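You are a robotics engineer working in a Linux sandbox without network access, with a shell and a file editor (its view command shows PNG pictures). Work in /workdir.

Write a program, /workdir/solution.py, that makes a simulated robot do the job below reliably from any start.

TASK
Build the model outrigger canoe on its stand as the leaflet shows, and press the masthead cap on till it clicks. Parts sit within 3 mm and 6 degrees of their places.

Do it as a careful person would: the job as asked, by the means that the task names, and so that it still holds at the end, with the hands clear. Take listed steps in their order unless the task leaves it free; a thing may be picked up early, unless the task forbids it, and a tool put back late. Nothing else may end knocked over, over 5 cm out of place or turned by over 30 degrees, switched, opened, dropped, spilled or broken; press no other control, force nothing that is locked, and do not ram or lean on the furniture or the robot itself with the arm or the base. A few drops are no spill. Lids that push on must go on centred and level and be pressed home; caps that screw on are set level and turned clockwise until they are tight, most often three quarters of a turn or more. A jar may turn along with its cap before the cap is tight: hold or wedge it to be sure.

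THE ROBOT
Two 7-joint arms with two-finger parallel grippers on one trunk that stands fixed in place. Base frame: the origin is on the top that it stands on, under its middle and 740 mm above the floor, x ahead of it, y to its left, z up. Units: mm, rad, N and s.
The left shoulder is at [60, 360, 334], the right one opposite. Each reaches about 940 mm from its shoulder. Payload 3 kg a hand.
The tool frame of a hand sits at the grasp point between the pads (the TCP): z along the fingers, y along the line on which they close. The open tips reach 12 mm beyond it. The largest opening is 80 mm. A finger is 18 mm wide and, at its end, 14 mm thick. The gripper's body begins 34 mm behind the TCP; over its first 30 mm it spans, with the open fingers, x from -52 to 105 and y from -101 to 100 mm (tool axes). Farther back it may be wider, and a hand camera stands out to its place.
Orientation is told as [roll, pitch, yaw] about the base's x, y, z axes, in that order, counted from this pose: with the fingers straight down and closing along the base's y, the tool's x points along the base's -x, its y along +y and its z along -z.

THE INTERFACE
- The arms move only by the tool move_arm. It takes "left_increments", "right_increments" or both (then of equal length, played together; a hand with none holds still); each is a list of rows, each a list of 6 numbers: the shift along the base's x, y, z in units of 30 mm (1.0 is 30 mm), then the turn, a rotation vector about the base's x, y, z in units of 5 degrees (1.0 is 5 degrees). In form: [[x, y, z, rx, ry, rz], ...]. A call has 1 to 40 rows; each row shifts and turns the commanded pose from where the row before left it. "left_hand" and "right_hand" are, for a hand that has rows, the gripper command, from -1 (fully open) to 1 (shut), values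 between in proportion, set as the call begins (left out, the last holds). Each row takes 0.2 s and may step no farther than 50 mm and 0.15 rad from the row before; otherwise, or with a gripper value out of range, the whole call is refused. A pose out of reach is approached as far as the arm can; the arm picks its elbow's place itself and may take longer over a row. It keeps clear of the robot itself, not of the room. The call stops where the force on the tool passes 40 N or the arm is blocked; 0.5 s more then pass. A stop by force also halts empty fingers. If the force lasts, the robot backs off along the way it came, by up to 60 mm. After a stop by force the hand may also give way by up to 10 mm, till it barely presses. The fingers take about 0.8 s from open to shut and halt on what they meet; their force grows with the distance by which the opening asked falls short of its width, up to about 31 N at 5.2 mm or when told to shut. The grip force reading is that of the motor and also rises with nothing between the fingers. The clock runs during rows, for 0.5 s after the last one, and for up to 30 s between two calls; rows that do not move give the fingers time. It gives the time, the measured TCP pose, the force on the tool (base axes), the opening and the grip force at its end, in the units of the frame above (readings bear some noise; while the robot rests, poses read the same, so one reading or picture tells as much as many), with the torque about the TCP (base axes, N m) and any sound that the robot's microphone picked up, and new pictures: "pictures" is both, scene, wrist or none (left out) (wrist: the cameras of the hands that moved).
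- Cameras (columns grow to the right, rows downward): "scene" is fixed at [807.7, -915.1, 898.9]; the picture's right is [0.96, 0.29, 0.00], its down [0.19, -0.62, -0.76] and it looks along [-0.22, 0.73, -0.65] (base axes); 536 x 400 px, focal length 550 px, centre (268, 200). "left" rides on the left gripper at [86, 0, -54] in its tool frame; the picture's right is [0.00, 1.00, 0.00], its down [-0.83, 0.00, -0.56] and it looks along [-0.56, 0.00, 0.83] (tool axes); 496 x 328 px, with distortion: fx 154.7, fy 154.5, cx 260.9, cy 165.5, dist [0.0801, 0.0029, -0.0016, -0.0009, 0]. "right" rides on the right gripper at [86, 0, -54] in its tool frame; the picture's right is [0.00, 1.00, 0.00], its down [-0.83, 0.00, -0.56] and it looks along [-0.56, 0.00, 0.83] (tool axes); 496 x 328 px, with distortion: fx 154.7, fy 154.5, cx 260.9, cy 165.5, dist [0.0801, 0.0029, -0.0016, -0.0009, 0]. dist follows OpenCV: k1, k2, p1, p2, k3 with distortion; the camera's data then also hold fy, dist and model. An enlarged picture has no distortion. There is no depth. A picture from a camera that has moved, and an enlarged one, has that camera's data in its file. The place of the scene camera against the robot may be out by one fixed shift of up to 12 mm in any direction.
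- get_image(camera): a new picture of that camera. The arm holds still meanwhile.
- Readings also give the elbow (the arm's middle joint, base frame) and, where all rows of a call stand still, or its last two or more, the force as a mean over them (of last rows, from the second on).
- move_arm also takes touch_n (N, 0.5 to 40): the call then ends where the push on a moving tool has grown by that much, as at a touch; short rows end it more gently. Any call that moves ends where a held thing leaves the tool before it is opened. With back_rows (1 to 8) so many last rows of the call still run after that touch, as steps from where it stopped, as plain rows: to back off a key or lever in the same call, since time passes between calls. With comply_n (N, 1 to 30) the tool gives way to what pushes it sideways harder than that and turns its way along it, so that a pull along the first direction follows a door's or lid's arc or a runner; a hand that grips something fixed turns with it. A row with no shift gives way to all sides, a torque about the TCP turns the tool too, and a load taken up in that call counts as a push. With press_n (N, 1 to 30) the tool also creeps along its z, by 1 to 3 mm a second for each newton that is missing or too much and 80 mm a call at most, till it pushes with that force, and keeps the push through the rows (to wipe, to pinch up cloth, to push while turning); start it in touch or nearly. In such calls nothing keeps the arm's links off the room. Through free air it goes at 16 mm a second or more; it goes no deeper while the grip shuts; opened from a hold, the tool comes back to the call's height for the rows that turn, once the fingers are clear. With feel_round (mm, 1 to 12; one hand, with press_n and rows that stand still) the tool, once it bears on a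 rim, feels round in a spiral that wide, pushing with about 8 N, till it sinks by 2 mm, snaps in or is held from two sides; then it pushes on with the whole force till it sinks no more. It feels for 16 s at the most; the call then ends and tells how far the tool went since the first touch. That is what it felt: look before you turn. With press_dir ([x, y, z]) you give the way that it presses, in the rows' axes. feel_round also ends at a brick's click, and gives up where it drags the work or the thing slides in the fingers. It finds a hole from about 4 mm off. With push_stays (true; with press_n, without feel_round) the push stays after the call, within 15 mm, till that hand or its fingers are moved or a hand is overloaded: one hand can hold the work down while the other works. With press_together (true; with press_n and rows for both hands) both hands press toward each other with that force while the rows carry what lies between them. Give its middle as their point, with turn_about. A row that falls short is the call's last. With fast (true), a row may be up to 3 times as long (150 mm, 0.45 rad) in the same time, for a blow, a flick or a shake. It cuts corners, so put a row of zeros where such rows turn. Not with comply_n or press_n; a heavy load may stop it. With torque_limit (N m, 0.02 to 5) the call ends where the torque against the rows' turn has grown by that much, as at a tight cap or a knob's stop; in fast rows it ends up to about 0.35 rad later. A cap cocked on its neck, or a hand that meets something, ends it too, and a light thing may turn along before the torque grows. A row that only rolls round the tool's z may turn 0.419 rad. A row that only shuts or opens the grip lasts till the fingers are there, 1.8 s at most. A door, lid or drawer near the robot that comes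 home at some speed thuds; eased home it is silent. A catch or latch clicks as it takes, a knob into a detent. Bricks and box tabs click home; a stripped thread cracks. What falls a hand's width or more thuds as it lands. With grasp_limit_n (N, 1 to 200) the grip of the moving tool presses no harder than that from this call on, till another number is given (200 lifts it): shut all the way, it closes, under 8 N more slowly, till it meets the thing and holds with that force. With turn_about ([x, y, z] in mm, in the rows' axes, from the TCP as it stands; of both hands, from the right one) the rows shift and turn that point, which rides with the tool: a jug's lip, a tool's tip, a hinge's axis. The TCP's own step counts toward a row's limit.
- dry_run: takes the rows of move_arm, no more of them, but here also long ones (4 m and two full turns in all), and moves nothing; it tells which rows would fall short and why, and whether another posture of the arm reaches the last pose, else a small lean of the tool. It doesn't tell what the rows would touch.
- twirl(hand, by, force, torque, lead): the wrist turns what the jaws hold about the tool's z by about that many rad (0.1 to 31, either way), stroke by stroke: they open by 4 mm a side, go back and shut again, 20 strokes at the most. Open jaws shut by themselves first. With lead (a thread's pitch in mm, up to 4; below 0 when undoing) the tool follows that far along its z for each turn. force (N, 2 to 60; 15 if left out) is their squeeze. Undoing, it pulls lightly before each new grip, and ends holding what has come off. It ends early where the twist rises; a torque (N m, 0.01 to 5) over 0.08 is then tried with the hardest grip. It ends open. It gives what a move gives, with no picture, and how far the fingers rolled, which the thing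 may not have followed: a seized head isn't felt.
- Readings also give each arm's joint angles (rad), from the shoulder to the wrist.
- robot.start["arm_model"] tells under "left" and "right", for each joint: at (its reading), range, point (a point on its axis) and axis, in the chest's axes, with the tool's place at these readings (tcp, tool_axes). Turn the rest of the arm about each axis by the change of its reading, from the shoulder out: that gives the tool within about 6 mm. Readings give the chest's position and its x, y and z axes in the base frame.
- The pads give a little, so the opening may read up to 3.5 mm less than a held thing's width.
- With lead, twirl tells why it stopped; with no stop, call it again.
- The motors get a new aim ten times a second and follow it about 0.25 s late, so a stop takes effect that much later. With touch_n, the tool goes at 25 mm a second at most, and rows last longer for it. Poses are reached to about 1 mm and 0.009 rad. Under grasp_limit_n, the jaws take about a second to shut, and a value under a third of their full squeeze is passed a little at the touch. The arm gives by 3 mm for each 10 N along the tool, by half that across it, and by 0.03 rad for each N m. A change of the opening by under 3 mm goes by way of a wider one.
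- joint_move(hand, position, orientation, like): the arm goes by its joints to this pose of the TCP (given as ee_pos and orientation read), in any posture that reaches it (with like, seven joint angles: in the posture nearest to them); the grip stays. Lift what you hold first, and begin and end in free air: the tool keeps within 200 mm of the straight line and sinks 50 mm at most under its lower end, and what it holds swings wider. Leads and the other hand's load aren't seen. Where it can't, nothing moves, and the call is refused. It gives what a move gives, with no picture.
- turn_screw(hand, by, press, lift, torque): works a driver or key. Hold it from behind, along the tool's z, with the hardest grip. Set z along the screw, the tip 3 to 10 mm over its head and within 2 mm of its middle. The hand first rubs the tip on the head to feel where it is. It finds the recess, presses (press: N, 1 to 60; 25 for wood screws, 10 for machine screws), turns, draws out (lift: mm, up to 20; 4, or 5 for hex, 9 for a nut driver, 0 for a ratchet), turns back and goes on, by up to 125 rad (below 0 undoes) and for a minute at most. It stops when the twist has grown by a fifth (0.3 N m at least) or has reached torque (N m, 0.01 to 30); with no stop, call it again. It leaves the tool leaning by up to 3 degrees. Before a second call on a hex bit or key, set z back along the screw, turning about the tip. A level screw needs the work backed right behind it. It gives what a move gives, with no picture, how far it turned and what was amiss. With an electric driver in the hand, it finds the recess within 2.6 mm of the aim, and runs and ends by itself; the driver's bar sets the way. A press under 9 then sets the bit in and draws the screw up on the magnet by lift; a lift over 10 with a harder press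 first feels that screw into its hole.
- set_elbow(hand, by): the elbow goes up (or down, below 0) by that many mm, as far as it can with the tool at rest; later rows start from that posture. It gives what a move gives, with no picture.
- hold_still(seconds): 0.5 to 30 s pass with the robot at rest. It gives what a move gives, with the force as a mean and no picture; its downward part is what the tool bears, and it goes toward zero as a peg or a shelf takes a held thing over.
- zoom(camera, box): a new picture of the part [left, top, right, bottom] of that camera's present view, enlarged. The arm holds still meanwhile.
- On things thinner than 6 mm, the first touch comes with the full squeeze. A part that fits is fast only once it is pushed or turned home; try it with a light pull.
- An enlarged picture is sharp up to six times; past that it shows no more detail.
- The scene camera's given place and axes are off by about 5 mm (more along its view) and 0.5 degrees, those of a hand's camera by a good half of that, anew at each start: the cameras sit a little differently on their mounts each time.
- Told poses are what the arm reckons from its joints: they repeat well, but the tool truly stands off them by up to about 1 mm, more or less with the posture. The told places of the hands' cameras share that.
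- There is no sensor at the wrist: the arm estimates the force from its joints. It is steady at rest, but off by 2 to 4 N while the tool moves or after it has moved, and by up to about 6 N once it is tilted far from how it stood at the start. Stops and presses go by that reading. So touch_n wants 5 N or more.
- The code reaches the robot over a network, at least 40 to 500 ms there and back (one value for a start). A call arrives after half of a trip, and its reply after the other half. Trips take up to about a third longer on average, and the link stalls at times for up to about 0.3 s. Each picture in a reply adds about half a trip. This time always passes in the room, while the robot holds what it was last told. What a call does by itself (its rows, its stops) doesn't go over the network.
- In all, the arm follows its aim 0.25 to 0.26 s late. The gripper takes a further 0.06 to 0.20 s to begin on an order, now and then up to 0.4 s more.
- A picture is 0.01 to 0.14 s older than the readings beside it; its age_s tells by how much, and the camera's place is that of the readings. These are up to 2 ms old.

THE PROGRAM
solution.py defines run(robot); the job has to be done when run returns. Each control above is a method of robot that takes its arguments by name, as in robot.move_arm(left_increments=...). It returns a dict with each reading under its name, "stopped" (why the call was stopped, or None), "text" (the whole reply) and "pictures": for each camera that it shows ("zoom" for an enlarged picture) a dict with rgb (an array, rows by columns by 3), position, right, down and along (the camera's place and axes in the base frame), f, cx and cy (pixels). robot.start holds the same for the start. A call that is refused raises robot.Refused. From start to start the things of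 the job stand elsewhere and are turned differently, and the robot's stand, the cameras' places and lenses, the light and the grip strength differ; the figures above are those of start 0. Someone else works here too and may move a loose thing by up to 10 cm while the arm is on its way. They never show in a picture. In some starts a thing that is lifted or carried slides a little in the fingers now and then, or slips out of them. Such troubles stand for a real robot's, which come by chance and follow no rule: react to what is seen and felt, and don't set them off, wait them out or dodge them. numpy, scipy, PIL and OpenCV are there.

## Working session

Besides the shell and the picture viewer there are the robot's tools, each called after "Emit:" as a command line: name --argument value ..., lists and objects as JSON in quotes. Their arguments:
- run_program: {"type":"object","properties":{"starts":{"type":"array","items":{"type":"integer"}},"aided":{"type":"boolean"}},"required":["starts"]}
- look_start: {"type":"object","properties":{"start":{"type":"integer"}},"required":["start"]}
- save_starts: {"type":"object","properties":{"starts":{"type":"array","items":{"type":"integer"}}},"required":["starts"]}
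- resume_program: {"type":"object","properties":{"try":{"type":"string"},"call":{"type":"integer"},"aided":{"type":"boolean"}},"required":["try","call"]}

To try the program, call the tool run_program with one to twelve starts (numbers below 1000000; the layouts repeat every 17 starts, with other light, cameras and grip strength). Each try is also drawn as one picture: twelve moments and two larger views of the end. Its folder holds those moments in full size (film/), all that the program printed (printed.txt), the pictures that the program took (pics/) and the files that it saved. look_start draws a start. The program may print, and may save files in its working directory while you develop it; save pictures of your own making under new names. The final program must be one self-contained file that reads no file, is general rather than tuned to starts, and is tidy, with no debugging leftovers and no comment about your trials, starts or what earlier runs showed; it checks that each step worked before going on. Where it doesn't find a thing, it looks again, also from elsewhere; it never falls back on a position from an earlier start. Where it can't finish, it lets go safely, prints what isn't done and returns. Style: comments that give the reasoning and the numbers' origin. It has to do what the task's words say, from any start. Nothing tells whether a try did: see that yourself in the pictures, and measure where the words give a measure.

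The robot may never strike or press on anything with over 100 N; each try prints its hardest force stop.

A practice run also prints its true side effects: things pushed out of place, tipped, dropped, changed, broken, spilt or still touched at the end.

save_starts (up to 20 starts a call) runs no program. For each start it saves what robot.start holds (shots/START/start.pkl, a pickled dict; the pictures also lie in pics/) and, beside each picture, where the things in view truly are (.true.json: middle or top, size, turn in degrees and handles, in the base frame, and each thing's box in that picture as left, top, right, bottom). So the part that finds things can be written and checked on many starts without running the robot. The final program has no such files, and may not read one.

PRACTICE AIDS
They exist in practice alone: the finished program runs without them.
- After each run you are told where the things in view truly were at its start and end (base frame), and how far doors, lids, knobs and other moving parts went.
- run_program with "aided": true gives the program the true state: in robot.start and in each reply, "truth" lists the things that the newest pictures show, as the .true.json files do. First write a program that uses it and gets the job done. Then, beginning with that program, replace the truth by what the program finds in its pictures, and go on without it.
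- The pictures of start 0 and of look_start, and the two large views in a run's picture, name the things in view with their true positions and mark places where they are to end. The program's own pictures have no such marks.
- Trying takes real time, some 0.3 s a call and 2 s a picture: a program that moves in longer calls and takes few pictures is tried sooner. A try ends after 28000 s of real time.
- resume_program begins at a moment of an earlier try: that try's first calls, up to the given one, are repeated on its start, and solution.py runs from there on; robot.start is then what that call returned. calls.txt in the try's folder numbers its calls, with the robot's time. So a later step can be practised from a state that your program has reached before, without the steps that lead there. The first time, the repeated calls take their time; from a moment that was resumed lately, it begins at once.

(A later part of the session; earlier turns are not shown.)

```bash
cd /workdir && cat src/25_colour.py src/30_vision.py src/35_search.py
```

```text
# ----------------------------------------------------------------------------------------------
# Colour. Light and cameras differ, so every colour is taken relative to the grey of the board.
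# ----------------------------------------------------------------------------------------------

# For each paint, as sampled from pictures: redness log(R/G), yellowness log(G/B), log brightness;
# the direction (degrees) in which shade and gloss spread the first two; the spreads along and
# across that direction, and that of the brightness.
PAINTS = {
    GREY: (0.00, 0.00, -0.10, 60, 0.035, 0.020, 0.30),
    PINE: (0.22, 0.33, 0.33, 65, 0.050, 0.025, 0.30),
    DARK: (0.28, 0.08, -0.65, 15, 0.110, 0.045, 0.35),
    BRASS: (0.27, 0.59, 0.00, 65, 0.090, 0.035, 0.45),
    TEAK: (0.38, 0.35, 0.12, 67, 0.090, 0.030, 0.28),     # the table too
    BLUE: (-0.54, -0.24, -0.35, 15, 0.110, 0.040, 0.30),
    RED: (0.95, 0.05, -0.20, 0, 0.170, 0.065, 0.30),
    YELLOW: (0.22, 1.03, 0.30, 90, 0.170, 0.050, 0.40),
    CREAM: (0.11, 0.10, 0.40, 55, 0.050, 0.028, 0.28),    # sailcloth and paper
}


def tones(rgb):
    """Redness, yellowness and brightness. The 12 keeps the grain of dark pixels in bounds."""
    r, g, b = np.moveaxis(np.log(np.asarray(rgb, np.float32) + 12), -1, 0)
    return np.stack([r - g, g - b, (r + g) / 2], -1)


def paint_chances(rgb, grey):
    """For each paint, a picture of the chance that a pixel shows it."""
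    red, yellow, bright = np.moveaxis(tones(rgb) - tones(grey), -1, 0)
    densities = []
    for a, b, light, way, along, across, shade in PAINTS.values():
        c, s = np.float32([np.cos(np.radians(way)), np.sin(np.radians(way))])
        distance = ((((red - a) * c + (yellow - b) * s) / along) ** 2
                    + (((yellow - b) * c - (red - a) * s) / across) ** 2
                    + ((bright - light) / shade) ** 2)
        densities.append((1 + distance / 5) ** -4 / (along * across * shade))   # Student's t
    # The constant stands for all colours that are not in the table.
    return np.array(densities) / (sum(densities) + 0.5)


# ----------------------------------------------------------------------------------------------
# Pictures, and laying shapes over them.
# ----------------------------------------------------------------------------------------------

def told_pose(picture):
    axes = np.array([picture["right"], picture["down"], picture["along"]]).T
    return pose(picture["position"], Rotation.from_matrix(axes).as_matrix())


class View:
    """An enlarged picture (these have no distortion) with the pose of its camera."""

    def __init__(self, picture, where, grey=None, hands=(), station=None):
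        self.pose = where
        self.f = picture["f"]
        self.centre = np.array([picture["cx"], picture["cy"]]) - 0.5    # pixel 0 spans 0 to 1
        self.rgb = np.asarray(picture["rgb"], np.float32)
        self.size = np.array(self.rgb.shape[1::-1])
        self.grey = grey            # the colour of the grey board in this camera
        self.hands = list(hands)    # fingers that may hide something
        self.station = station      # pictures taken without moving in between share one
        self.maps = {}

    @property
    def eye(self):
        return self.pose[:3, 3]

    def project(self, points):
        local = apply(inverse(self.pose), points)
        depth = np.maximum(local[..., 2], 1.0)
        return local[..., :2] * (self.f / depth)[..., None] + self.centre, depth

    def rays(self, pixels):
        local = np.c_[(np.reshape(pixels, (-1, 2)) - self.centre) / self.f,
                      np.ones(np.size(pixels) // 2)]
        return unit(local @ self.pose[:3, :3].T)

    def on_level(self, pixels, height):
        rays = self.rays(pixels)
        return self.eye + rays * ((height - self.eye[2]) / np.minimum(rays[:, 2:], -1e-3))

    def shows(self, pixels, border=0):
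        return ((pixels >= border) & (pixels <= self.size - 1 - border)).all(-1)

    def flow(self, points, frame):
        """How pixels move (n, 2, 6) when their points are nudged in frame."""
        local = apply(inverse(self.pose), points)
        axes = self.pose[:3, :3].T
        slope = axes[None, :2] - (local[:, :2] / local[:, 2:])[..., None] * axes[2]
        slope *= (self.f / local[:, 2])[:, None, None]
        lever = np.radians(np.cross((points - frame[:3, 3])[:, None], slope))
        return np.concatenate([slope @ frame[:3, :3], lever @ frame[:3, :3]], 2)

    def likeness(self, paint):
        """For each pixel, from 0 to 1, how well its colour suits a paint."""
        if "paints" not in self.maps:
            self.maps["paints"] = paint_chances(cv2.GaussianBlur(self.rgb, (0, 0), 0.8), self.grey)
        return self.maps["paints"][paint]

    def edge_maps(self, paint, blur):
        """For 12 directions, how near a pixel is to an edge that has the paint behind it."""
        if (paint, blur) not in self.maps:
            if blur:
                reach = cv2.getStructuringElement(cv2.MORPH_ELLIPSE, (2 * (blur // 2) + 1,) * 2)
                maps = [cv2.blur(cv2.dilate(m, reach), (blur + 1, blur + 1))
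                        for m in self.edge_maps(paint, 0)]
            else:
                smooth = cv2.GaussianBlur(contrast_scale(self.rgb), (0, 0), 1.0)
                dx = cv2.Sobel(smooth, -1, 1, 0, scale=1 / 8)
                dy = cv2.Sobel(smooth, -1, 0, 1, scale=1 / 8)
                xx, xy, yy = (dx * dx).sum(2), (dx * dy).sum(2), (dy * dy).sum(2)
                strength, maps = saturate(np.sqrt(xx + yy)), []
                for a in np.arange(12) * np.pi / 6:
                    c, s = np.float32([np.cos(a), np.sin(a)])
                    share = (c * c * xx + 2 * c * s * xy + s * s * yy) / (xx + yy + 1e-9)
                    behind, before = (cv2.warpAffine(self.likeness(paint),
                                                     np.float32([[1, 0, d * c], [0, 1, d * s]]),
                                                     tuple(self.size)) for d in (2.5, -2.5))
                    maps.append(strength * share ** 4 * suits(behind, before))
            self.maps[paint, blur] = np.array(maps)
        return self.maps[paint, blur]


def contrast_scale(rgb):
    """Square roots of the colours, so that edges count about alike in light and in shade."""
    return np.sqrt(rgb + 4)


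def saturate(slope):
    """Edge strength from 0 to 1. Grain gives slopes near 0.05 a pixel, a clear edge 0.5."""
    return slope ** 2 / (slope ** 2 + 0.17 ** 2)


def suits(behind, before):
    """The worth of an edge, from the likeness to the part's paint behind it and before it."""
    return (0.25 + 0.75 * behind) * (1 - 0.3 * before)


def lookup(image, pixels):
    pixels = np.asarray(pixels, np.float32)
    return cv2.remap(image, pixels[..., 0], pixels[..., 1], cv2.INTER_LINEAR,
                     borderMode=cv2.BORDER_REPLICATE)


class Outline:
    """Points on those edges of some things that a view should show."""

    def __init__(self, view, things, others, most=500):
        found = [self.facing_edges(view, thing) for thing in things]
        a, b, outward, paint, mouth = (np.concatenate(column) for column in zip(*found))
        # Cut the edges into pieces of at most 0.5 mm, then take one piece every few pixels.
        counts = np.ceil(np.linalg.norm(b - a, axis=1) / 0.5).astype(int)
        edge = np.repeat(np.arange(len(a)), counts)
        share = (np.arange(len(edge)) - np.repeat(np.cumsum(counts) - counts, counts) + 0.5)
        piece = (b - a)[edge] / counts[edge, None]
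        points = a[edge] + piece * share[:, None]
        pixels, depth = view.project(points)
        along = view.project(points + piece)[0] - pixels
        length = np.linalg.norm(along, axis=1) * (view.shows(pixels, 6) & (depth > 20))
        spacing = max(4.0, length.sum() / (1.5 * most))
        pick = np.flatnonzero(np.diff(np.cumsum(length) // spacing, prepend=0))
        edge, points, pixels = edge[pick], points[pick], pixels[pick]
        normal = unit(along[pick] @ [[0, 1], [-1, 0]])
        leaving = view.project(points + 0.1 * outward[edge])[0] - pixels
        normal *= np.where((normal * leaving).sum(1) < 0, -1, 1)[:, None]

        # An edge shows if nothing lies before it and the surfaces on its two sides differ.
        rays = view.rays(np.vstack([pixels, pixels - 1.5 * normal, pixels + 1.5 * normal]))
        hit, colour, facing, _ = cast([*things, *others, *view.hands], view.eye, rays)
        hit, colour, facing = hit.reshape(3, -1), colour.reshape(3, -1), facing.reshape(3, -1, 3)
        differs = (colour[1] != colour[2]) | ((facing[1] * facing[2]).sum(1) < 0.7) | mouth[edge]
        keep = ((hit[0] > np.linalg.norm(points - view.eye, axis=1) - 0.4) & differs
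                & (colour != ROBOT).all(0) & (colour[1] == paint[edge]))
        self.view, self.points, self.pixels = view, points[keep], pixels[keep]
        self.normal, self.paint = normal[keep], paint[edge][keep]
        # A fold between two faces of one paint may not show at all under even light.
        self.sure = ((colour[1] != colour[2]) | mouth[edge])[keep]

    @staticmethod
    def facing_edges(view, thing):
        shape = thing.shape
        a, b, n0, n1 = shape.edges.transpose(1, 0, 2)
        sight = apply(inverse(thing.pose), view.eye) - a
        front0, front1 = (sight * n0).sum(1) > 0, (sight * n1).sum(1) > 0
        keep = np.where(shape.is_mouth, front0, (front0 != front1) | (front0 & shape.is_crease))
        seen, other = np.where(front0[:, None], n0, n1), np.where(front0[:, None], n1, n0)
        outward = np.where((front0 == front1)[:, None] | shape.is_mouth[:, None],
                           other - seen * (seen * other).sum(1)[:, None], n0 + n1)
        return (apply(thing.pose, a[keep]), apply(thing.pose, b[keep]),
                outward[keep] @ thing.pose[:3, :3].T, shape.edge_paint[keep], shape.is_mouth[keep])

    def crossings(self, reach):
        """The picture's edges along each normal: their offsets in pixels and their worth."""
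        steps = np.arange(-reach - 3, reach + 4)
        line = self.pixels[:, None] + steps[:, None] * self.normal[:, None]
        beside = (self.normal @ [[0, 1], [-1, 0]])[:, None]
        if "smooth" not in self.view.maps:
            self.view.maps["smooth"] = cv2.GaussianBlur(self.view.rgb, (0, 0), 0.7)
        colour = sum(lookup(self.view.maps["smooth"], line + d * beside) for d in (-1.5, 0, 1.5)) / 3
        slope = np.linalg.norm(np.gradient(colour, axis=1), axis=2)
        scaled = np.linalg.norm(np.gradient(contrast_scale(colour), axis=1), axis=2)
        like = np.zeros_like(slope)
        for paint in np.unique(self.paint):
            like[self.paint == paint] = lookup(self.view.likeness(paint), line[self.paint == paint])
        low, mid, high = slope[:, 2:-4], slope[:, 3:-3], slope[:, 4:-2]
        peak = (mid >= low) & (mid > high)
        offset = steps[3:-3] + peak * 0.5 * (high - low) / np.maximum(2 * mid - low - high, 1e-6)
        return offset, peak * saturate(scaled[:, 3:-3]) * suits(like[:, :-6], like[:, 6:])


class Fit:
    """Moves things, as one body, till their edges lie on the edges in the views.

    spread tells how far they may be off along and about the axes of frame. Afterwards score is the
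    share of their edges that the pictures bear out, and covariance tells how well each of the six
    ways of moving is pinned down."""

    ARM_ERROR = 0.3     # mm by which the arm's own error differs between nearby postures

    def __init__(self, things, views, others, spread, frame=None, search=True):
        self.things, self.views = things, views
        self.others = [t for t in others if t not in things]
        self.spread = np.array(spread, float)
        self.frame = pose(things[0].middle, things[0].pose[:3, :3]) if frame is None else frame
        self.before = [t.pose for t in things]
        self.change, self.score, self.count = np.zeros(6), 0.0, 0
        self.covariance = np.diag(self.spread ** 2)
        # The last station is taken as true; each other one may be shifted a little against it.
        self.stations = [s for s in dict.fromkeys(v.station for v in views)
                         if s != views[-1].station]
        self.shifts = np.zeros(3 * len(self.stations))
        if search:
            self.search()
        for reach in (7, 4, 3):
            self.polish(reach)

    def move(self, change):
        self.change = change
        for thing, before in zip(self.things, self.before):
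            thing.pose = nudge(self.frame, change) @ before

    def undo(self):
        self.move(np.zeros(6))

    def pivot(self):
        return self.frame @ pose(self.change[:3])

    def outlines(self, most):
        outlines = [Outline(view, self.things, self.others, most) for view in self.views]
        return [o for o in outlines if len(o.points) >= 5]

    def search(self):
        """Narrows a swarm of trial poses down on ever sharper edge maps."""
        random = np.random.default_rng(0)
        covariance = np.diag(self.spread ** 2)
        for round_ in range(9):
            if round_ % 3 == 0:
                outlines, origin = self.outlines(160), self.change
                flows = [o.view.flow(o.points, self.pivot()).astype(np.float32) for o in outlines]
            if not outlines:
                return
            trials = random.multivariate_normal(self.change, covariance, 700)
            trials[0] = self.change
            worth = 0.0
            for o, flow in zip(outlines, flows):
                moved = flow @ (trials - origin).astype(np.float32).T
                scatter = np.median((moved * o.normal[..., None]).sum(1).std(1))
                blur = int(2 ** np.clip(np.round(np.log2(0.7 * scatter + 1e-3)), 2, 5))
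                at = np.rint(moved + o.pixels[..., None]).astype(int)
                u, v = (np.clip(at[:, k], 0, o.view.size[k] - 1) for k in (0, 1))
                way = np.rint(np.arctan2(o.normal[:, 1], o.normal[:, 0]) * 6 / np.pi).astype(int)
                for paint in np.unique(o.paint):
                    k = o.paint == paint
                    found = o.view.edge_maps(paint, blur)[way[k, None] % 12, v[k], u[k]]
                    worth = worth + np.where(o.sure[k], 1.0, 0.4) @ found
            worth = worth / sum(len(o.points) for o in outlines)
            worth -= 0.003 * ((trials / self.spread) ** 2).sum(1)
            best = trials[np.argsort(-worth)[:30]]
            self.move(best[:6].mean(0))
            covariance = 0.9 * np.cov(best.T) + 0.15 * covariance

    def polish(self, reach):
        """Least squares on the nearest edges, within reach pixels of where they are expected."""
        rows, offsets, worths, sure = [], [], [], []
        for o in self.outlines(500):
            slope = (o.view.flow(o.points, self.pivot()) * o.normal[..., None]).sum(1)
            row = np.hstack([slope] + [slope[:, :3] * (o.view.station == s) for s in self.stations])
            o.pixels = o.pixels + o.normal * (row[:, 6:] @ self.shifts)[:, None]
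            offset, worth = o.crossings(reach)
            rows.append(row), offsets.append(offset), worths.append(worth), sure.append(o.sure)
        if not rows:
            return
        rows, offsets, worths, sure = (np.concatenate(c) for c in (rows, offsets, worths, sure))
        state, step = np.r_[self.change, self.shifts], np.zeros(rows.shape[1])
        prior = 1 / np.r_[self.spread, np.full(len(self.shifts), self.ARM_ERROR)] ** 2
        each, trust = np.arange(len(rows)), np.where(sure, 1.0, 0.3)
        for width in np.geomspace(reach / 2, 1.0, 8):
            nearness = worths * np.exp(-0.5 * ((offsets - (rows @ step)[:, None]) / width) ** 2)
            choice = nearness.argmax(1)
            # Neighbouring points share their errors, so each counts as if good to 3 pixels only.
            weight = trust * nearness[each, choice] / 3.0 ** 2
            information = rows.T * weight @ rows + np.diag(prior)
            step = np.linalg.solve(information,
                                   rows.T @ (weight * offsets[each, choice]) - prior * state)
        self.move(self.change + step[:6])
        self.shifts = self.shifts + step[6:]
        self.covariance = np.linalg.inv(information)[:6, :6]
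        close = np.abs(offsets - (rows @ step)[:, None]) < 1.8
        borne_out = np.minimum((worths * close).max(1) / 0.4, 1)
        self.count = int(sure.sum())
        self.score = float(borne_out[sure].sum() / (self.count + 5))


# ----------------------------------------------------------------------------------------------
# Finding things whose place is not known.
# ----------------------------------------------------------------------------------------------

def from_above(view, image, points):
    """What an image of a view shows at points, and whether the view takes them in."""
    pixels, depth = view.project(points)
    return lookup(image, pixels), view.shows(pixels) & (depth > 20)


def cover(view, solids, grow=0):
    """A mask of the pixels that (pose, solid) pairs take up."""
    mask = np.zeros(view.size[::-1], np.uint8)
    for where, solid in solids:
        pixels, depth = view.project(apply(where, solid.points))
        if depth.max() > 20:
            cv2.fillConvexPoly(mask, cv2.convexHull(np.rint(pixels).astype(np.int32)), 1)
    return cv2.dilate(mask, np.ones((2 * grow + 1,) * 2, np.uint8)) > 0


def find_board(views):
    """A rough pose of the board: a grey oblong on brown wood, with the dark stand to one side."""
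    cell = 6
    ticks = np.arange(-120, 121) * cell
    grid = np.stack(np.meshgrid(ticks + 500, ticks, BOARD_TOP, indexing="ij"), -1)[:, :, 0]
    total, count = 0.0, 1e-3
    for view in views:
        hidden = cover(view, [(hand.pose, s) for hand in view.hands for s in hand.shape.solids], 3)
        image = np.dstack([tones(cv2.blur(view.rgb, (3, 3))), hidden])
        seen, inside = from_above(view, image.astype(np.float32), grid)
        weight = (inside * (1 - seen[..., 3]))[..., None]
        total, count = total + weight * seen[..., :3], count + weight
    mosaic = np.where(count > 0.5, total / count, total.sum((0, 1)) / count.sum())

    rim = np.stack(np.meshgrid(ticks[88:-88], ticks[54:-54], 0, indexing="ij"), -1)[:, :, 0]
    eye, things = 1e5 * Z, [Thing("", BOARD, np.eye(4)), Thing("", STAND, STAND_ON_BOARD)]
    paints = cast(things, eye, unit(rim.reshape(-1, 3) - eye))[1]
    template = np.float32([PAINTS.get(p, PAINTS[TEAK])[:3] for p in paints]).reshape(rim.shape)

    matches, trust = [], np.float32([1, 1, 0.5])    # shade changes brightness more than hue
    for yaw in range(0, 360, 3):
        spin = cv2.getRotationMatrix2D((120, 120), -yaw, 1)
        turned = cv2.warpAffine(np.float32(mosaic), spin, (241, 241), borderMode=cv2.BORDER_REPLICATE)
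        likeness = cv2.matchTemplate(turned * trust, template * trust, cv2.TM_CCOEFF_NORMED)
        best = np.unravel_index(likeness.argmax(), likeness.shape)
        offset = (best - (np.array(likeness.shape) - 1) / 2) * cell
        matches.append((likeness.max(), upright((500, 0, 0), yaw) @ pose((*offset, 0))))
    return max(matches, key=lambda match: match[0])[1]


class Evidence:
    """Where the views show paints that the things already known do not account for."""

    UNSURE = 0.25       # the worth of a place that a view does not show

    def __init__(self, views, known):
        self.views, self.known, self.maps = views, known, {}

    def image(self, view, paint):
        if (view, paint) not in self.maps:
            solids = [(t.pose, s) for t in self.known + view.hands for s in t.shape.solids]
            # The drawings on the leaflet have every paint, and the table has that of the hull.
            explained = cover(view, [(where, s) for where, s in solids
                                     if s.paint in (paint, ROBOT) or s is LEAFLET.solids[0]], 3)
            if paint == TEAK:
                explained |= ~cover(view, solids)
            hidden = cover(view, [(where, s) for where, s in solids if s.paint != GREY])
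            likeness = np.maximum(view.likeness(paint), self.UNSURE * hidden)
            self.maps[view, paint] = np.where(explained, self.UNSURE, likeness).astype(np.float32)
        return self.maps[view, paint]

    def at(self, view, paint, points):
        seen, inside = from_above(view, self.image(view, paint), points)
        return np.where(inside, seen - self.UNSURE, 0), inside

    def spots(self, kind, relief, middle, reach, count):
        """The places within reach of middle where most of the kind's paint shows."""
        ticks = [np.arange(m - r, m + r, 3) for m, r in zip(middle, reach)]
        grid = np.stack(np.meshgrid(*ticks, 0, indexing="ij"), -1)[:, :, 0]
        grid[..., 2] = relief.under(grid, -8) + 10
        seen, inside = np.sum([self.at(view, kind.paint, grid) for view in self.views], 0)
        worth = cv2.GaussianBlur(seen / (inside + 1), (0, 0), 1 + kind.shape.radius / 50)
        for _ in range(count):
            spot = grid[np.unravel_index(worth.argmax(), worth.shape)]
            worth[np.linalg.norm(grid - spot, axis=2) < 10 + kind.shape.radius] = -1
            yield spot - 10 * Z

    def worth(self, shape, poses):
        """For each pose, how well the colours in the views agree with the shape's paints."""
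        points, normals, paints = shape.skin(160)
        placed = apply(poses, points)
        facing = normals @ np.swapaxes(poses[:, :3, :3], 1, 2)
        total, count = 0.0, len(points) / 4
        for view in self.showing(placed[0]):
            front = ((view.eye - placed) * facing).sum(2) > 0
            for paint in np.unique(paints):
                seen, inside = self.at(view, paint, placed[:, paints == paint])
                total = total + (seen * front[:, paints == paint]).sum(1)
                count = count + (inside * front[:, paints == paint]).sum(1)
        return total / count + np.zeros(len(poses))

    def showing(self, points):
        """The views that take in most of these points, the sharpest one last."""
        views = [v for v in self.views if v.shows(v.project(points)[0]).mean() > 0.3]
        return sorted(views, key=lambda v: v.f / v.project(points)[1].mean())

    def lay(self, shape, rest, spot):
        """The best pose of a shape that lies in one way near a spot."""
        random = np.random.default_rng(0)
        base = pose(-(rest @ shape.middle) * (1, 1, 0) - (shape.corners @ rest[2]).min() * Z, rest)
        scale = np.array([4 + shape.radius / 4] * 2 + [180])
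        trials = random.uniform(-1, 1, (500, 3)) * scale
        for share in (0.2, 0.1, 0.04, 0):
            poses = np.tile(pose(spot), (len(trials), 1, 1))
            poses[:, :2, 3] += trials[:, :2]
            poses[:, :3, :3] = turn(trials[:, 2:] * Z)
            worth = self.worth(shape, poses @ base)
            trials = np.repeat(trials[np.argsort(-worth)[:10]], 20, 0)
            trials += random.normal(size=trials.shape) * scale * (share, share, share / 3)
        return poses[worth.argmax()] @ base


def slack(shape, mm):
    """The spread of a pose by which no point of the shape is much more than mm off."""
    half = np.ptp(shape.corners, axis=0) / 2
    return np.r_[mm, mm, mm, np.minimum(np.degrees(mm / np.sqrt(half @ half - half ** 2)), 4 * mm)]


def choose(thing, guesses, evidence, mm):
    """Fits a thing from each guess, leaves it at the best, and gives that fit's score."""
    results = []
    for guess in guesses:
        thing.pose = guess
        views = evidence.showing(thing.corners)[-4:]
        if views:
            fit = Fit([thing], views, evidence.known, slack(thing.shape, mm))
            colour = evidence.worth(thing.shape, thing.pose[None])[0]
            # Of two poses that are borne out alike, the one that explains more edges is right.
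            results.append((fit.score + colour / 3 + np.log(fit.count + 1) / 8, fit.score, thing.pose))
            log("  guess", thing.name, thing.middle, thing.pose[:3, 2], fit.score, fit.count, colour)
    if not results:
        return 0.0
    _, score, thing.pose = max(results, key=lambda result: result[0])
    return score


def bedded(shape, where, relief):
    """The pose, tilted like the ground under it and set down on that ground."""
    skin = shape.skin(160)[0]
    points = apply(where, skin)
    middle = points.mean(0)
    slope = np.linalg.lstsq((points - middle)[:, :2], relief.under(points, -1), rcond=None)[0]
    where = nudge(pose(middle), np.r_[0, 0, 0, turn_of(swing(Z, (*-slope, 1)))]) @ where
    return shifted(where, (1 - relief.room(apply(where, skin), -1)) * Z)


def ways_to_lie(kind, spot, evidence, relief):
    """Likely poses of a part near a spot, each with the worth of its colours, the best first."""
    shape, found = kind.shape, []
    for rest in kind.rests:
        laid = evidence.lay(shape, rest, spot)
        for quarter in range(4):        # colour alone does not tell one end from another
            flat = nudge(pose(apply(laid, shape.middle)), np.r_[0, 0, 0, 90 * quarter * Z]) @ laid
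            for where in (flat, bedded(shape, flat, relief)):
                if all(np.abs(difference(kind.twin_of(other, where), where)).max() > 4
                       for _, other in found):
                    found.append((evidence.worth(shape, where[None])[0], where))
    return sorted(found, key=lambda match: -match[0])
```

```bash
cd /workdir && cat src/40_room.py src/45_chain.py src/50_arm.py src/55_plan.py
```

```text
# ----------------------------------------------------------------------------------------------
# Keeping clear. The scene is a map of heights, so from any free pose the way straight up is free.
# ----------------------------------------------------------------------------------------------

# Margins in mm. Things are located to about 0.5 mm and the arm is true to about 1 mm at rest;
# on its way it cuts corners, and its links are modelled only roughly.
FINGER_MARGIN, PALM_MARGIN, TRAVEL_MARGIN = 1, 3, 12


def box_skin(spans, spacing):
    ticks = [np.linspace(low, high, int(np.ceil((high - low) / spacing)) + 1) for low, high in spans]
    points = np.array(list(itertools.product(*ticks)))
    return points[((points == points[0]) | (points == points[-1])).any(1)]


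# The hand behind its fingers, measured in pictures from the other hand (tool frame).
PALM_BOXES = [((-52, -28), (-17, 17), (-83, -45)),                                      # plug box
              ((75, 110), (-12, 12), (-84, -50)),                                       # camera
              *[((-half, half), (-103, 103), z) for half, z in                          # tapered body
                [(19, (-42, -34)), (22, (-56, -42)), (26, (-75, -56)), (31, (-110, -75))]],
              ((30, 85), (-8, 8), (-96, -66)),                                          # bracket
              ((-45, 45), (-102, 88), (-150, -108))]                                    # flange
PALM_SKIN = np.vstack([box_skin(spans, 8) for spans in PALM_BOXES])
HAND_SKIN = np.vstack([box_skin(spans, 20)       # for travel, whatever the opening
                       for spans in PALM_BOXES + [((-10, 10), (-66, 66), (-36, 12))]])


@functools.lru_cache(maxsize=None)
def finger_skin(gap):
    return np.vstack([box_skin(spans, 3.7) for spans in finger_boxes(gap)])


@functools.lru_cache(maxsize=40)
def footprint(shape, pose_bytes):
    """The top of each solid of a shape on a 1 mm grid, with the grid's lowest corner."""
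    where, patches = np.frombuffer(pose_bytes).reshape(4, 4), []
    for solid in shape.solids:
        points = apply(where, solid.points)[:, :2]
        low, high = np.floor(points.min(0)).astype(int), np.ceil(points.max(0)).astype(int)
        x, y = np.ogrid[low[0]:high[0] + 1, low[1]:high[1] + 1]
        top, bottom = np.inf, -np.inf
        for a, b, c, d in solid.planes @ inverse(where) + (0, 0, 1e-7, 0):
            level = -(a * x + b * y + d) / c
            top, bottom = (np.minimum(top, level), bottom) if c > 0 else (top, np.maximum(bottom, level))
        patches.append((low, np.where(top >= bottom, top, 0).astype(np.float32)))
    return patches


class Relief:
    CORNER, SIZE = np.array([-200, -900]), (1300, 1800)     # covers all that the arms can reach

    def __init__(self, things):
        self.heights, self.padded = np.zeros(self.SIZE, np.float32), {}
        for thing in things:
            for low, patch in footprint(thing.shape, thing.pose.tobytes()):
                x, y = low - self.CORNER
                area = self.heights[x:x + patch.shape[0], y:y + patch.shape[1]]
                if area.shape == patch.shape:
                    np.maximum(area, patch, out=area)

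    def under(self, points, margin):
        """The highest ground within margin of points; with a margin below zero, the lowest."""
        if margin not in self.padded:
            window = np.ones((2 * abs(margin) + 1,) * 2, np.uint8)
            self.padded[margin] = (cv2.dilate if margin > 0 else cv2.erode)(self.heights, window)
        x, y = (np.clip(points[..., k] - self.CORNER[k] + 0.5, 0, self.SIZE[k] - 1).astype(int)
                for k in (0, 1))
        return self.padded[margin][x, y]

    def room(self, points, margin):
        """How far points could sink and still keep the margin (below zero: they are too low)."""
        return (points[..., 2] - self.under(points, margin)).min(-1) - margin

    def admits(self, tool, gap):
        return (self.room(apply(tool, finger_skin(gap)), FINGER_MARGIN) >= 0
                and self.room(apply(tool, PALM_SKIN), PALM_MARGIN) >= 0)


# ----------------------------------------------------------------------------------------------
# The arm's joints, to foresee its posture, and ways through the air.
# ----------------------------------------------------------------------------------------------

DOWN = np.diag([-1.0, 1.0, -1.0])       # the tool's axes at orientation zero

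# The lower half of a ball of radius 1, with points close enough that no mast fits between them.
DOME = np.array([(x, y, -np.sqrt(max(0, 1 - x * x - y * y))) for x in np.linspace(-1, 1, 7)
                 for y in np.linspace(-1, 1, 7) if x * x + y * y < 1.01])


class Chain:
    LIMIT_MARGIN = 0.12     # rad; at a joint's limit the arm would swing its elbow far out

    def __init__(self, model, chest):
        self.zero, self.limits = np.array(model["at"]), np.array(model["range"]).T
        self.points, self.axes = apply(chest, model["point"]), unit(model["axis"]) @ chest[:3, :3].T
        axes = Rotation.from_matrix(np.transpose(model["tool_axes"])).as_matrix()
        self.tool = chest @ pose(model["tcp"], axes)

    def forward(self, joints):
        """The tool's pose, and a point on each joint's axis with its direction."""
        turns = Rotation.from_rotvec(self.axes * (joints - self.zero)[:, None]).as_matrix()
        rotation, shift, points, axes = np.eye(3), np.zeros(3), [], []
        for point, axis, turned in zip(self.points, self.axes, turns):
            points.append(rotation @ point + shift)
            axes.append(rotation @ axis)
            rotation = rotation @ turned
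            shift = points[-1] - rotation @ point
        return pose(shift, rotation) @ self.tool, np.array(points), np.array(axes)

    def follow(self, joints, target):
        """The joints after a short step, or None. Like the robot, it moves them the least."""
        for _ in range(8):
            tool, points, axes = self.forward(joints)
            error = np.r_[(target - tool)[:3, 3] / 300,
                          np.radians(turn_of(target[:3, :3] @ tool[:3, :3].T))]
            if np.linalg.norm(error) < 0.003:
                spare = np.minimum(joints - self.limits[0], self.limits[1] - joints)
                return joints if spare.min() > 0 else None
            slope = np.vstack([np.cross(axes, tool[:3, 3] - points).T / 300, axes.T])
            joints = joints + slope.T @ np.linalg.solve(slope @ slope.T + 0.004 * np.eye(6), error)
        return None

    def spare(self, joints):
        """How far the joint that is nearest to its limit can still go, less the margin."""
        return np.minimum(joints - self.limits[0], self.limits[1] - joints).min() - self.LIMIT_MARGIN

    def underside(self, joints):
        """Points under the links, taken as rows of balls whose sizes were read from pictures."""
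        tool, points, axes = self.forward(joints)
        elbow, wrist = points[3], points[4]
        back = axes[4] * np.sign(axes[4] @ (elbow - wrist))
        links = [(points[1], elbow, 70), (wrist + 384 * back, wrist + 190 * back, 58),
                 (wrist + 150 * back, wrist, 56),
                 (wrist + 150 * back + 70 * axes[5], wrist + 80 * axes[5], 50),
                 (*apply(tool, [-140 * Z, -250 * Z]), 47)]
        return np.vstack([centre + radius * DOME for a, b, radius in links
                          for centre in np.linspace(a, b, 4)])

    def trace(self, joints, path, relief):
        """The joints at the end of a path, or None if the arm cannot safely follow it."""
        least = min(0.0, self.spare(joints) - 0.03)
        for tool in path:
            joints = self.follow(joints, tool)
            if (joints is None or self.spare(joints) < least
                    or relief.room(self.underside(joints), TRAVEL_MARGIN) < 0):
                return None
        return joints


def line(a, b, step=30.0, turn_step=8.0):
    """Poses in even steps from a (left out) to b."""
    off = difference(a, b)
    count = int(np.ceil(max(np.linalg.norm(off[:3]) / step, np.linalg.norm(off[3:]) / turn_step, 1)))
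    return [a @ pose(off[:3] * share, turn(off[3:] * share))
            for share in np.arange(1, count + 1) / count]


def yaw_and_lean(tool):
    lean = swing(-Z, tool[:3, 2])
    level = lean.T @ tool[:3, :3] @ DOWN
    return turn_of(level)[2], turn_of(lean) @ level


def crossings(a, b):
    """Level paths from over a to over b: turning either way round; evenly, late or early."""
    (yaw, lean), (yaw_b, lean_b) = yaw_and_lean(a), yaw_and_lean(b)
    short, way = (yaw_b - yaw + 180) % 360 - 180, (b - a)[:3, 3] * (1, 1, 0)
    for spin, (begin, end) in itertools.product((short, short - np.copysign(360, short)),
                                                ((0, 1), (0.5, 1), (0, 0.5))):
        turning = abs(spin) + np.linalg.norm(lean_b - lean)
        shares = np.linspace(0, 1, 2 + int(max(np.linalg.norm(way) / 24, turning / 8 / (end - begin))))
        turned = np.clip((shares - begin) / (end - begin), 0, 1)
        yield [pose(a[:3, 3] + s * way,
                    turn((yaw + t * spin) * Z) @ turn(lean + t * (lean_b - lean)) @ DOWN)
               for s, t in zip(shares, turned)]


def route(chain, joints, a, b, relief, skin):
    """Up from a and across to over b, no higher than skin (tool frame) needs in order to pass.

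    Gives the two legs and the joints down at b, or None."""
    options = []
    for path in crossings(a, b):
        rise = max(0, (b - a)[2, 3], -relief.room(apply(np.array(path), skin), TRAVEL_MARGIN).min())
        # The links may need more height than the hand does. A row counts as 2 mm of height.
        options += [(rise + more + 2 * len(path), rise + more, path) for more in (0, 70)]
    for _, rise, path in sorted(options, key=lambda option: option[0]):
        across = [shifted(tool, rise * Z) for tool in path]
        up = line(a, across[0])
        arrival = chain.trace(joints, up + across[::2] + line(across[-1], b), relief)
        if arrival is not None:
            return up, across[1:], arrival
    return None


# ----------------------------------------------------------------------------------------------
# One arm with its hand and camera.
# ----------------------------------------------------------------------------------------------

class Trouble(Exception):
    """Something did not go as planned; the message says what was seen or felt."""


class Arm:
    OPEN = 80.0

    def __init__(self, robot, side):
        self.robot, self.side = robot, side
        start = robot.start
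        chest = pose(start["chest position"], np.transpose(start["chest axes"]))
        self.chain = Chain(start["arm_model"][side], chest)
        self.read(start)
        self.aim = self.tool                # rows count from the last aim, not from the tool
        self.lens = start["pictures"][side]
        self.mount = inverse(self.tool) @ told_pose(self.lens)
        self.grey = None                    # the board's colour in this camera
        self.station = None                 # stands for the present pose once the arm is at rest
        # Out of the other arm's way, and higher than anything on the table.
        self.outward = np.sign(self.chain.points[0, 1])
        self.parking = pose(self.chain.points[0] * (1, 1, 0) + (330, 70 * self.outward, 370), DOWN)
        self.is_parked = False

    def read(self, reply):
        self.reply = reply
        axes = Rotation.from_euler("xyz", reply[self.side + "_orientation"]).as_matrix() @ DOWN
        self.tool = pose(reply[self.side + "_ee_pos"], axes)
        self.joints = np.array(reply[self.side + "_joint angles"])
        self.force = np.array(reply[self.side + "_force"])
        self.gap = reply[self.side + "_finger_gap"]

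    def move(self, path, gap=None, **options):
        """Goes through the poses of path, one a row. Gives why it was stopped, or None."""
        self.station, self.is_parked = None, False
        if gap is not None:
            options[self.side + "_hand"] = float(np.clip(1 - 2 * gap / self.OPEN, -1, 1))
        for first in range(0, len(path), 40):
            aims = [self.aim, *path[first:first + 40]]
            rows = [np.r_[(b - a)[:3, 3] / 30, turn_of(b[:3, :3] @ a[:3, :3].T) / 5].tolist()
                    for a, b in zip(aims, aims[1:])]
            self.read(self.robot.move_arm(**{self.side + "_increments": rows}, **options))
            if self.reply["stopped"]:
                self.aim = self.tool
                return self.reply["stopped"]
            self.aim = aims[-1]
        return None

    def travel(self, *legs, gap=None):
        """Moves through free air. The arm lags by a row and a half, so it waits at each corner."""
        stopped = self.move([tool for leg in legs for tool in leg + leg[-1:] * 2], gap)
        miss = np.linalg.norm((self.aim - self.tool)[:3, 3])
        if stopped or miss > 12:
            self.aim = self.tool
            raise Trouble(f"the {self.side} arm did not arrive: {stopped or f'{miss:.0f} mm short'}")

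    def open(self, gap):
        self.move([self.aim] * 3, gap)

    def settle(self):
        """The arm creeps on for a second or so after a move; pictures need it at rest."""
        for _ in range(0 if self.station else 5):
            before = self.tool
            self.read(self.robot.hold_still(seconds=0.5))
            if np.abs(difference(before, self.tool)).max() < 0.25:
                break
        self.station = self.station or object()

    def straighten(self):
        """Undoes the twist that the upper arm and forearm gather from move to move."""
        like = self.joints * (0, 1, 0, 1, 0, 1, 0)
        self.read(self.robot.joint_move(hand=self.side, position=self.parking[:3, 3].tolist(),
                                        orientation=[0, 0, 0], like=like.tolist()))
        self.aim, self.station, self.is_parked = self.parking, None, True

    def look(self, points=None):
        """A picture that is enlarged as far as it can be with these points in it."""
        self.settle()
        where = self.tool @ self.mount
        size = np.array(self.lens["rgb"].shape[1::-1], float)
        low, span = np.zeros(2), size
        if points is not None:
            local = apply(inverse(where), points)
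            slopes = np.clip(local[:, :2] / np.maximum(local[:, 2:], 1), -2, 2)
            slopes *= 1 + self.lens.get("dist", [0])[0] * (slopes ** 2).sum(1, keepdims=True)
            pixels = np.clip(slopes * self.lens["f"] + (self.lens["cx"], self.lens["cy"]), 0, size)
            span = size * np.clip((np.ptp(pixels, axis=0) / size).max(), 1 / 6, 1)
            low = np.clip((pixels.min(0) + pixels.max(0) - span) / 2, 0, size - span)
        reply = self.robot.zoom(camera=self.side, box=np.r_[low, low + span].round().tolist())
        return View(reply["pictures"]["zoom"], where, self.grey, [self.fingers()], self.station)

    def fingers(self):
        return Thing("fingers", fingers_shape(round(self.gap)), self.tool)


def around(points, margin):
    """The points, each moved by margin along and against every axis."""
    return (np.reshape(points, (-1, 1, 3)) + margin * np.vstack([np.eye(3), -np.eye(3)])).reshape(-1, 3)


# ----------------------------------------------------------------------------------------------
# Choosing a grip that suits both where a part lies and where it has to go.
# ----------------------------------------------------------------------------------------------

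APPROACH = 30.0             # mm along the fingers by which the hand comes and leaves
PLAYS = (16.0, 10.0, 6.0)   # how much wider than a part the fingers open, as the room allows


def backed(tool, by=APPROACH):
    return tool @ pose(-by * Z)


class End:
    """One end of a carry: what each grip costs with the part in each of some poses."""

    def __init__(self, arm, kind, poses, relief):
        self.kind, self.poses, self.relief = kind, poses, relief
        grips, widths, _ = kind.grips
        self.costs = np.full((len(poses), len(grips)), np.inf)
        self.gaps = {}
        # A first sieve: the corners of the fingertips and of the plug box, the camera and the palm.
        palm = np.vstack([box(*PALM_BOXES[k]) for k in range(3)])
        for costs, where in zip(self.costs, poses):
            tools = where @ grips
            lean = angle(tools[:, :3, 2], -Z)
            # The last joint is in mid range with the camera turned 45 degrees off the shoulder.
            easy = turn(-45 * arm.outward * Z) @ unit((arm.chain.points[0] - where[:3, 3]) * (1, 1, 0))
            for width in np.unique(widths):
                k = np.flatnonzero((widths == width) & (lean < 92))
                k = k[relief.room(apply(tools[k], palm), PALM_MARGIN) >= 0]
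                tips = np.vstack([box(*spans) for spans in finger_boxes(width + PLAYS[-1])[::3]])
                k = k[relief.room(apply(tools[k], tips), FINGER_MARGIN) >= 0]
                costs[k] = lean[k] / 120 + (lean[k] / 70) ** 2 + angle(tools[k, :3, 0], easy) / 500

    def tool(self, which, grip):
        return self.poses[which] @ self.kind.grips[0][grip]

    def examine(self, which, grip):
        """Tries the whole hand there, once, and raises the cost if it is cramped or does not fit."""
        if (which, grip) in self.gaps:
            return False
        tool, width = self.tool(which, grip), self.kind.grips[1][grip]
        way = np.array([backed(tool, by) for by in (0, 8, 18, APPROACH)])
        palm = apply(way[::3], PALM_SKIN)
        gap, cost = None, np.inf
        if self.relief.room(palm, PALM_MARGIN).min() >= 0:
            for narrow, play in enumerate(PLAYS):
                room = min(self.relief.room(apply(way, finger_skin(g)), FINGER_MARGIN).min()
                           for g in (width, width + play))
                if room >= 0:
                    gap = width + play
                    cost = (0.25 * narrow + 0.2 * max(0, 1 - room)
                            + 0.4 * (self.relief.room(palm, 2 * PALM_MARGIN).min() < 0))
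                    break
        self.gaps[which, grip] = gap
        self.costs[which, grip] += cost
        return True

    def rule_out(self, which, grip):
        """If the arm cannot take up one grip, it cannot take up those turned the same way."""
        axes = self.kind.grips[0][:, :3, :3]
        self.costs[which, (axes * axes[grip]).sum((1, 2)) > 2.999] = np.inf


@functools.lru_cache(maxsize=None)
def fouls(kind, grip):
    """Whether anything but the pads would touch the part, in the grip or on the way there."""
    tool, width = kind.grips[0][grip], kind.grips[1][grip]
    return any(kind.shape.touches(apply(backed(tool, by), finger_skin(width + 2)), 0.5)
               or kind.shape.touches(apply(backed(tool, by), PALM_SKIN), PALM_MARGIN)
               for by in (0, 15, APPROACH))


def laden_skin(shape, held):
    """The outside of the hand together with a shape that it holds (tool frame)."""
    return np.vstack([HAND_SKIN, apply(held, np.vstack([shape.skin(400)[0], shape.corners]))])


class Plan:
    """The cheapest way for an arm to carry a part to one of some goals; found tells if there is any."""

    def __init__(self, arm, part, goals, others, shunned=()):
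        kind, relief, all_around = part.kind, Relief(others), Relief(others + [part])
        grips, widths, costs = kind.grips
        where = part.pose
        if kind.is_round and angle(where[:3, 2], Z) > 20:       # let the fingers close level
            where = kind.twin_of(where, upright((0, 0, 0), np.degrees(np.arctan2(*where[1::-1, 2]))))
        pick = End(arm, kind, where @ kind.twins, relief)
        put = End(arm, kind, goals, relief)
        live = np.flatnonzero(np.isfinite(pick.costs.min(0) + put.costs.min(0)))
        self.arm, self.found, routes = arm, False, 0
        while len(live) and routes < 60 and not self.found:
            totals = costs[live] + pick.costs[:, live].min(0) + put.costs[:, live].min(0)
            grip, self.cost = live[totals.argmin()], totals.min()
            live = live[np.isfinite(totals)]
            a, b = pick.costs[:, grip].argmin(), put.costs[:, grip].argmin()
            if not len(live) or fouls(kind, grip):
                live = live[live != grip]
                continue
            if pick.examine(a, grip) or put.examine(b, grip):
                continue
            routes += 1
            grasp, release = pick.tool(a, grip), put.tool(b, grip)
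            coming = route(arm.chain, arm.joints, arm.aim, backed(grasp), all_around, HAND_SKIN)
            joints = coming and arm.chain.trace(coming[2], [grasp], relief)
            if joints is None:
                pick.rule_out(a, grip)
                continue
            going = route(arm.chain, joints, grasp, release, relief,
                          laden_skin(kind.shape, inverse(grips[grip])))
            if not going or arm.chain.trace(going[2], [backed(release)], relief) is None:
                put.rule_out(b, grip)
                continue
            self.found, self.grip, self.width = True, grips[grip], widths[grip]
            self.origin, self.goal, self.goal_index = pick.poses[a], goals[b], b
            self.pick_gap, self.put_gap = pick.gaps[a, grip], put.gaps[b, grip]
            log("plan", arm.side, part.name, "cost", self.cost, "grip", self.grip[:3, 3], self.width, self.pick_gap, self.put_gap, yaw_and_lean(grasp), yaw_and_lean(release), "high", going[1][-1][2, 3], "tries", routes, len(pick.gaps))
```

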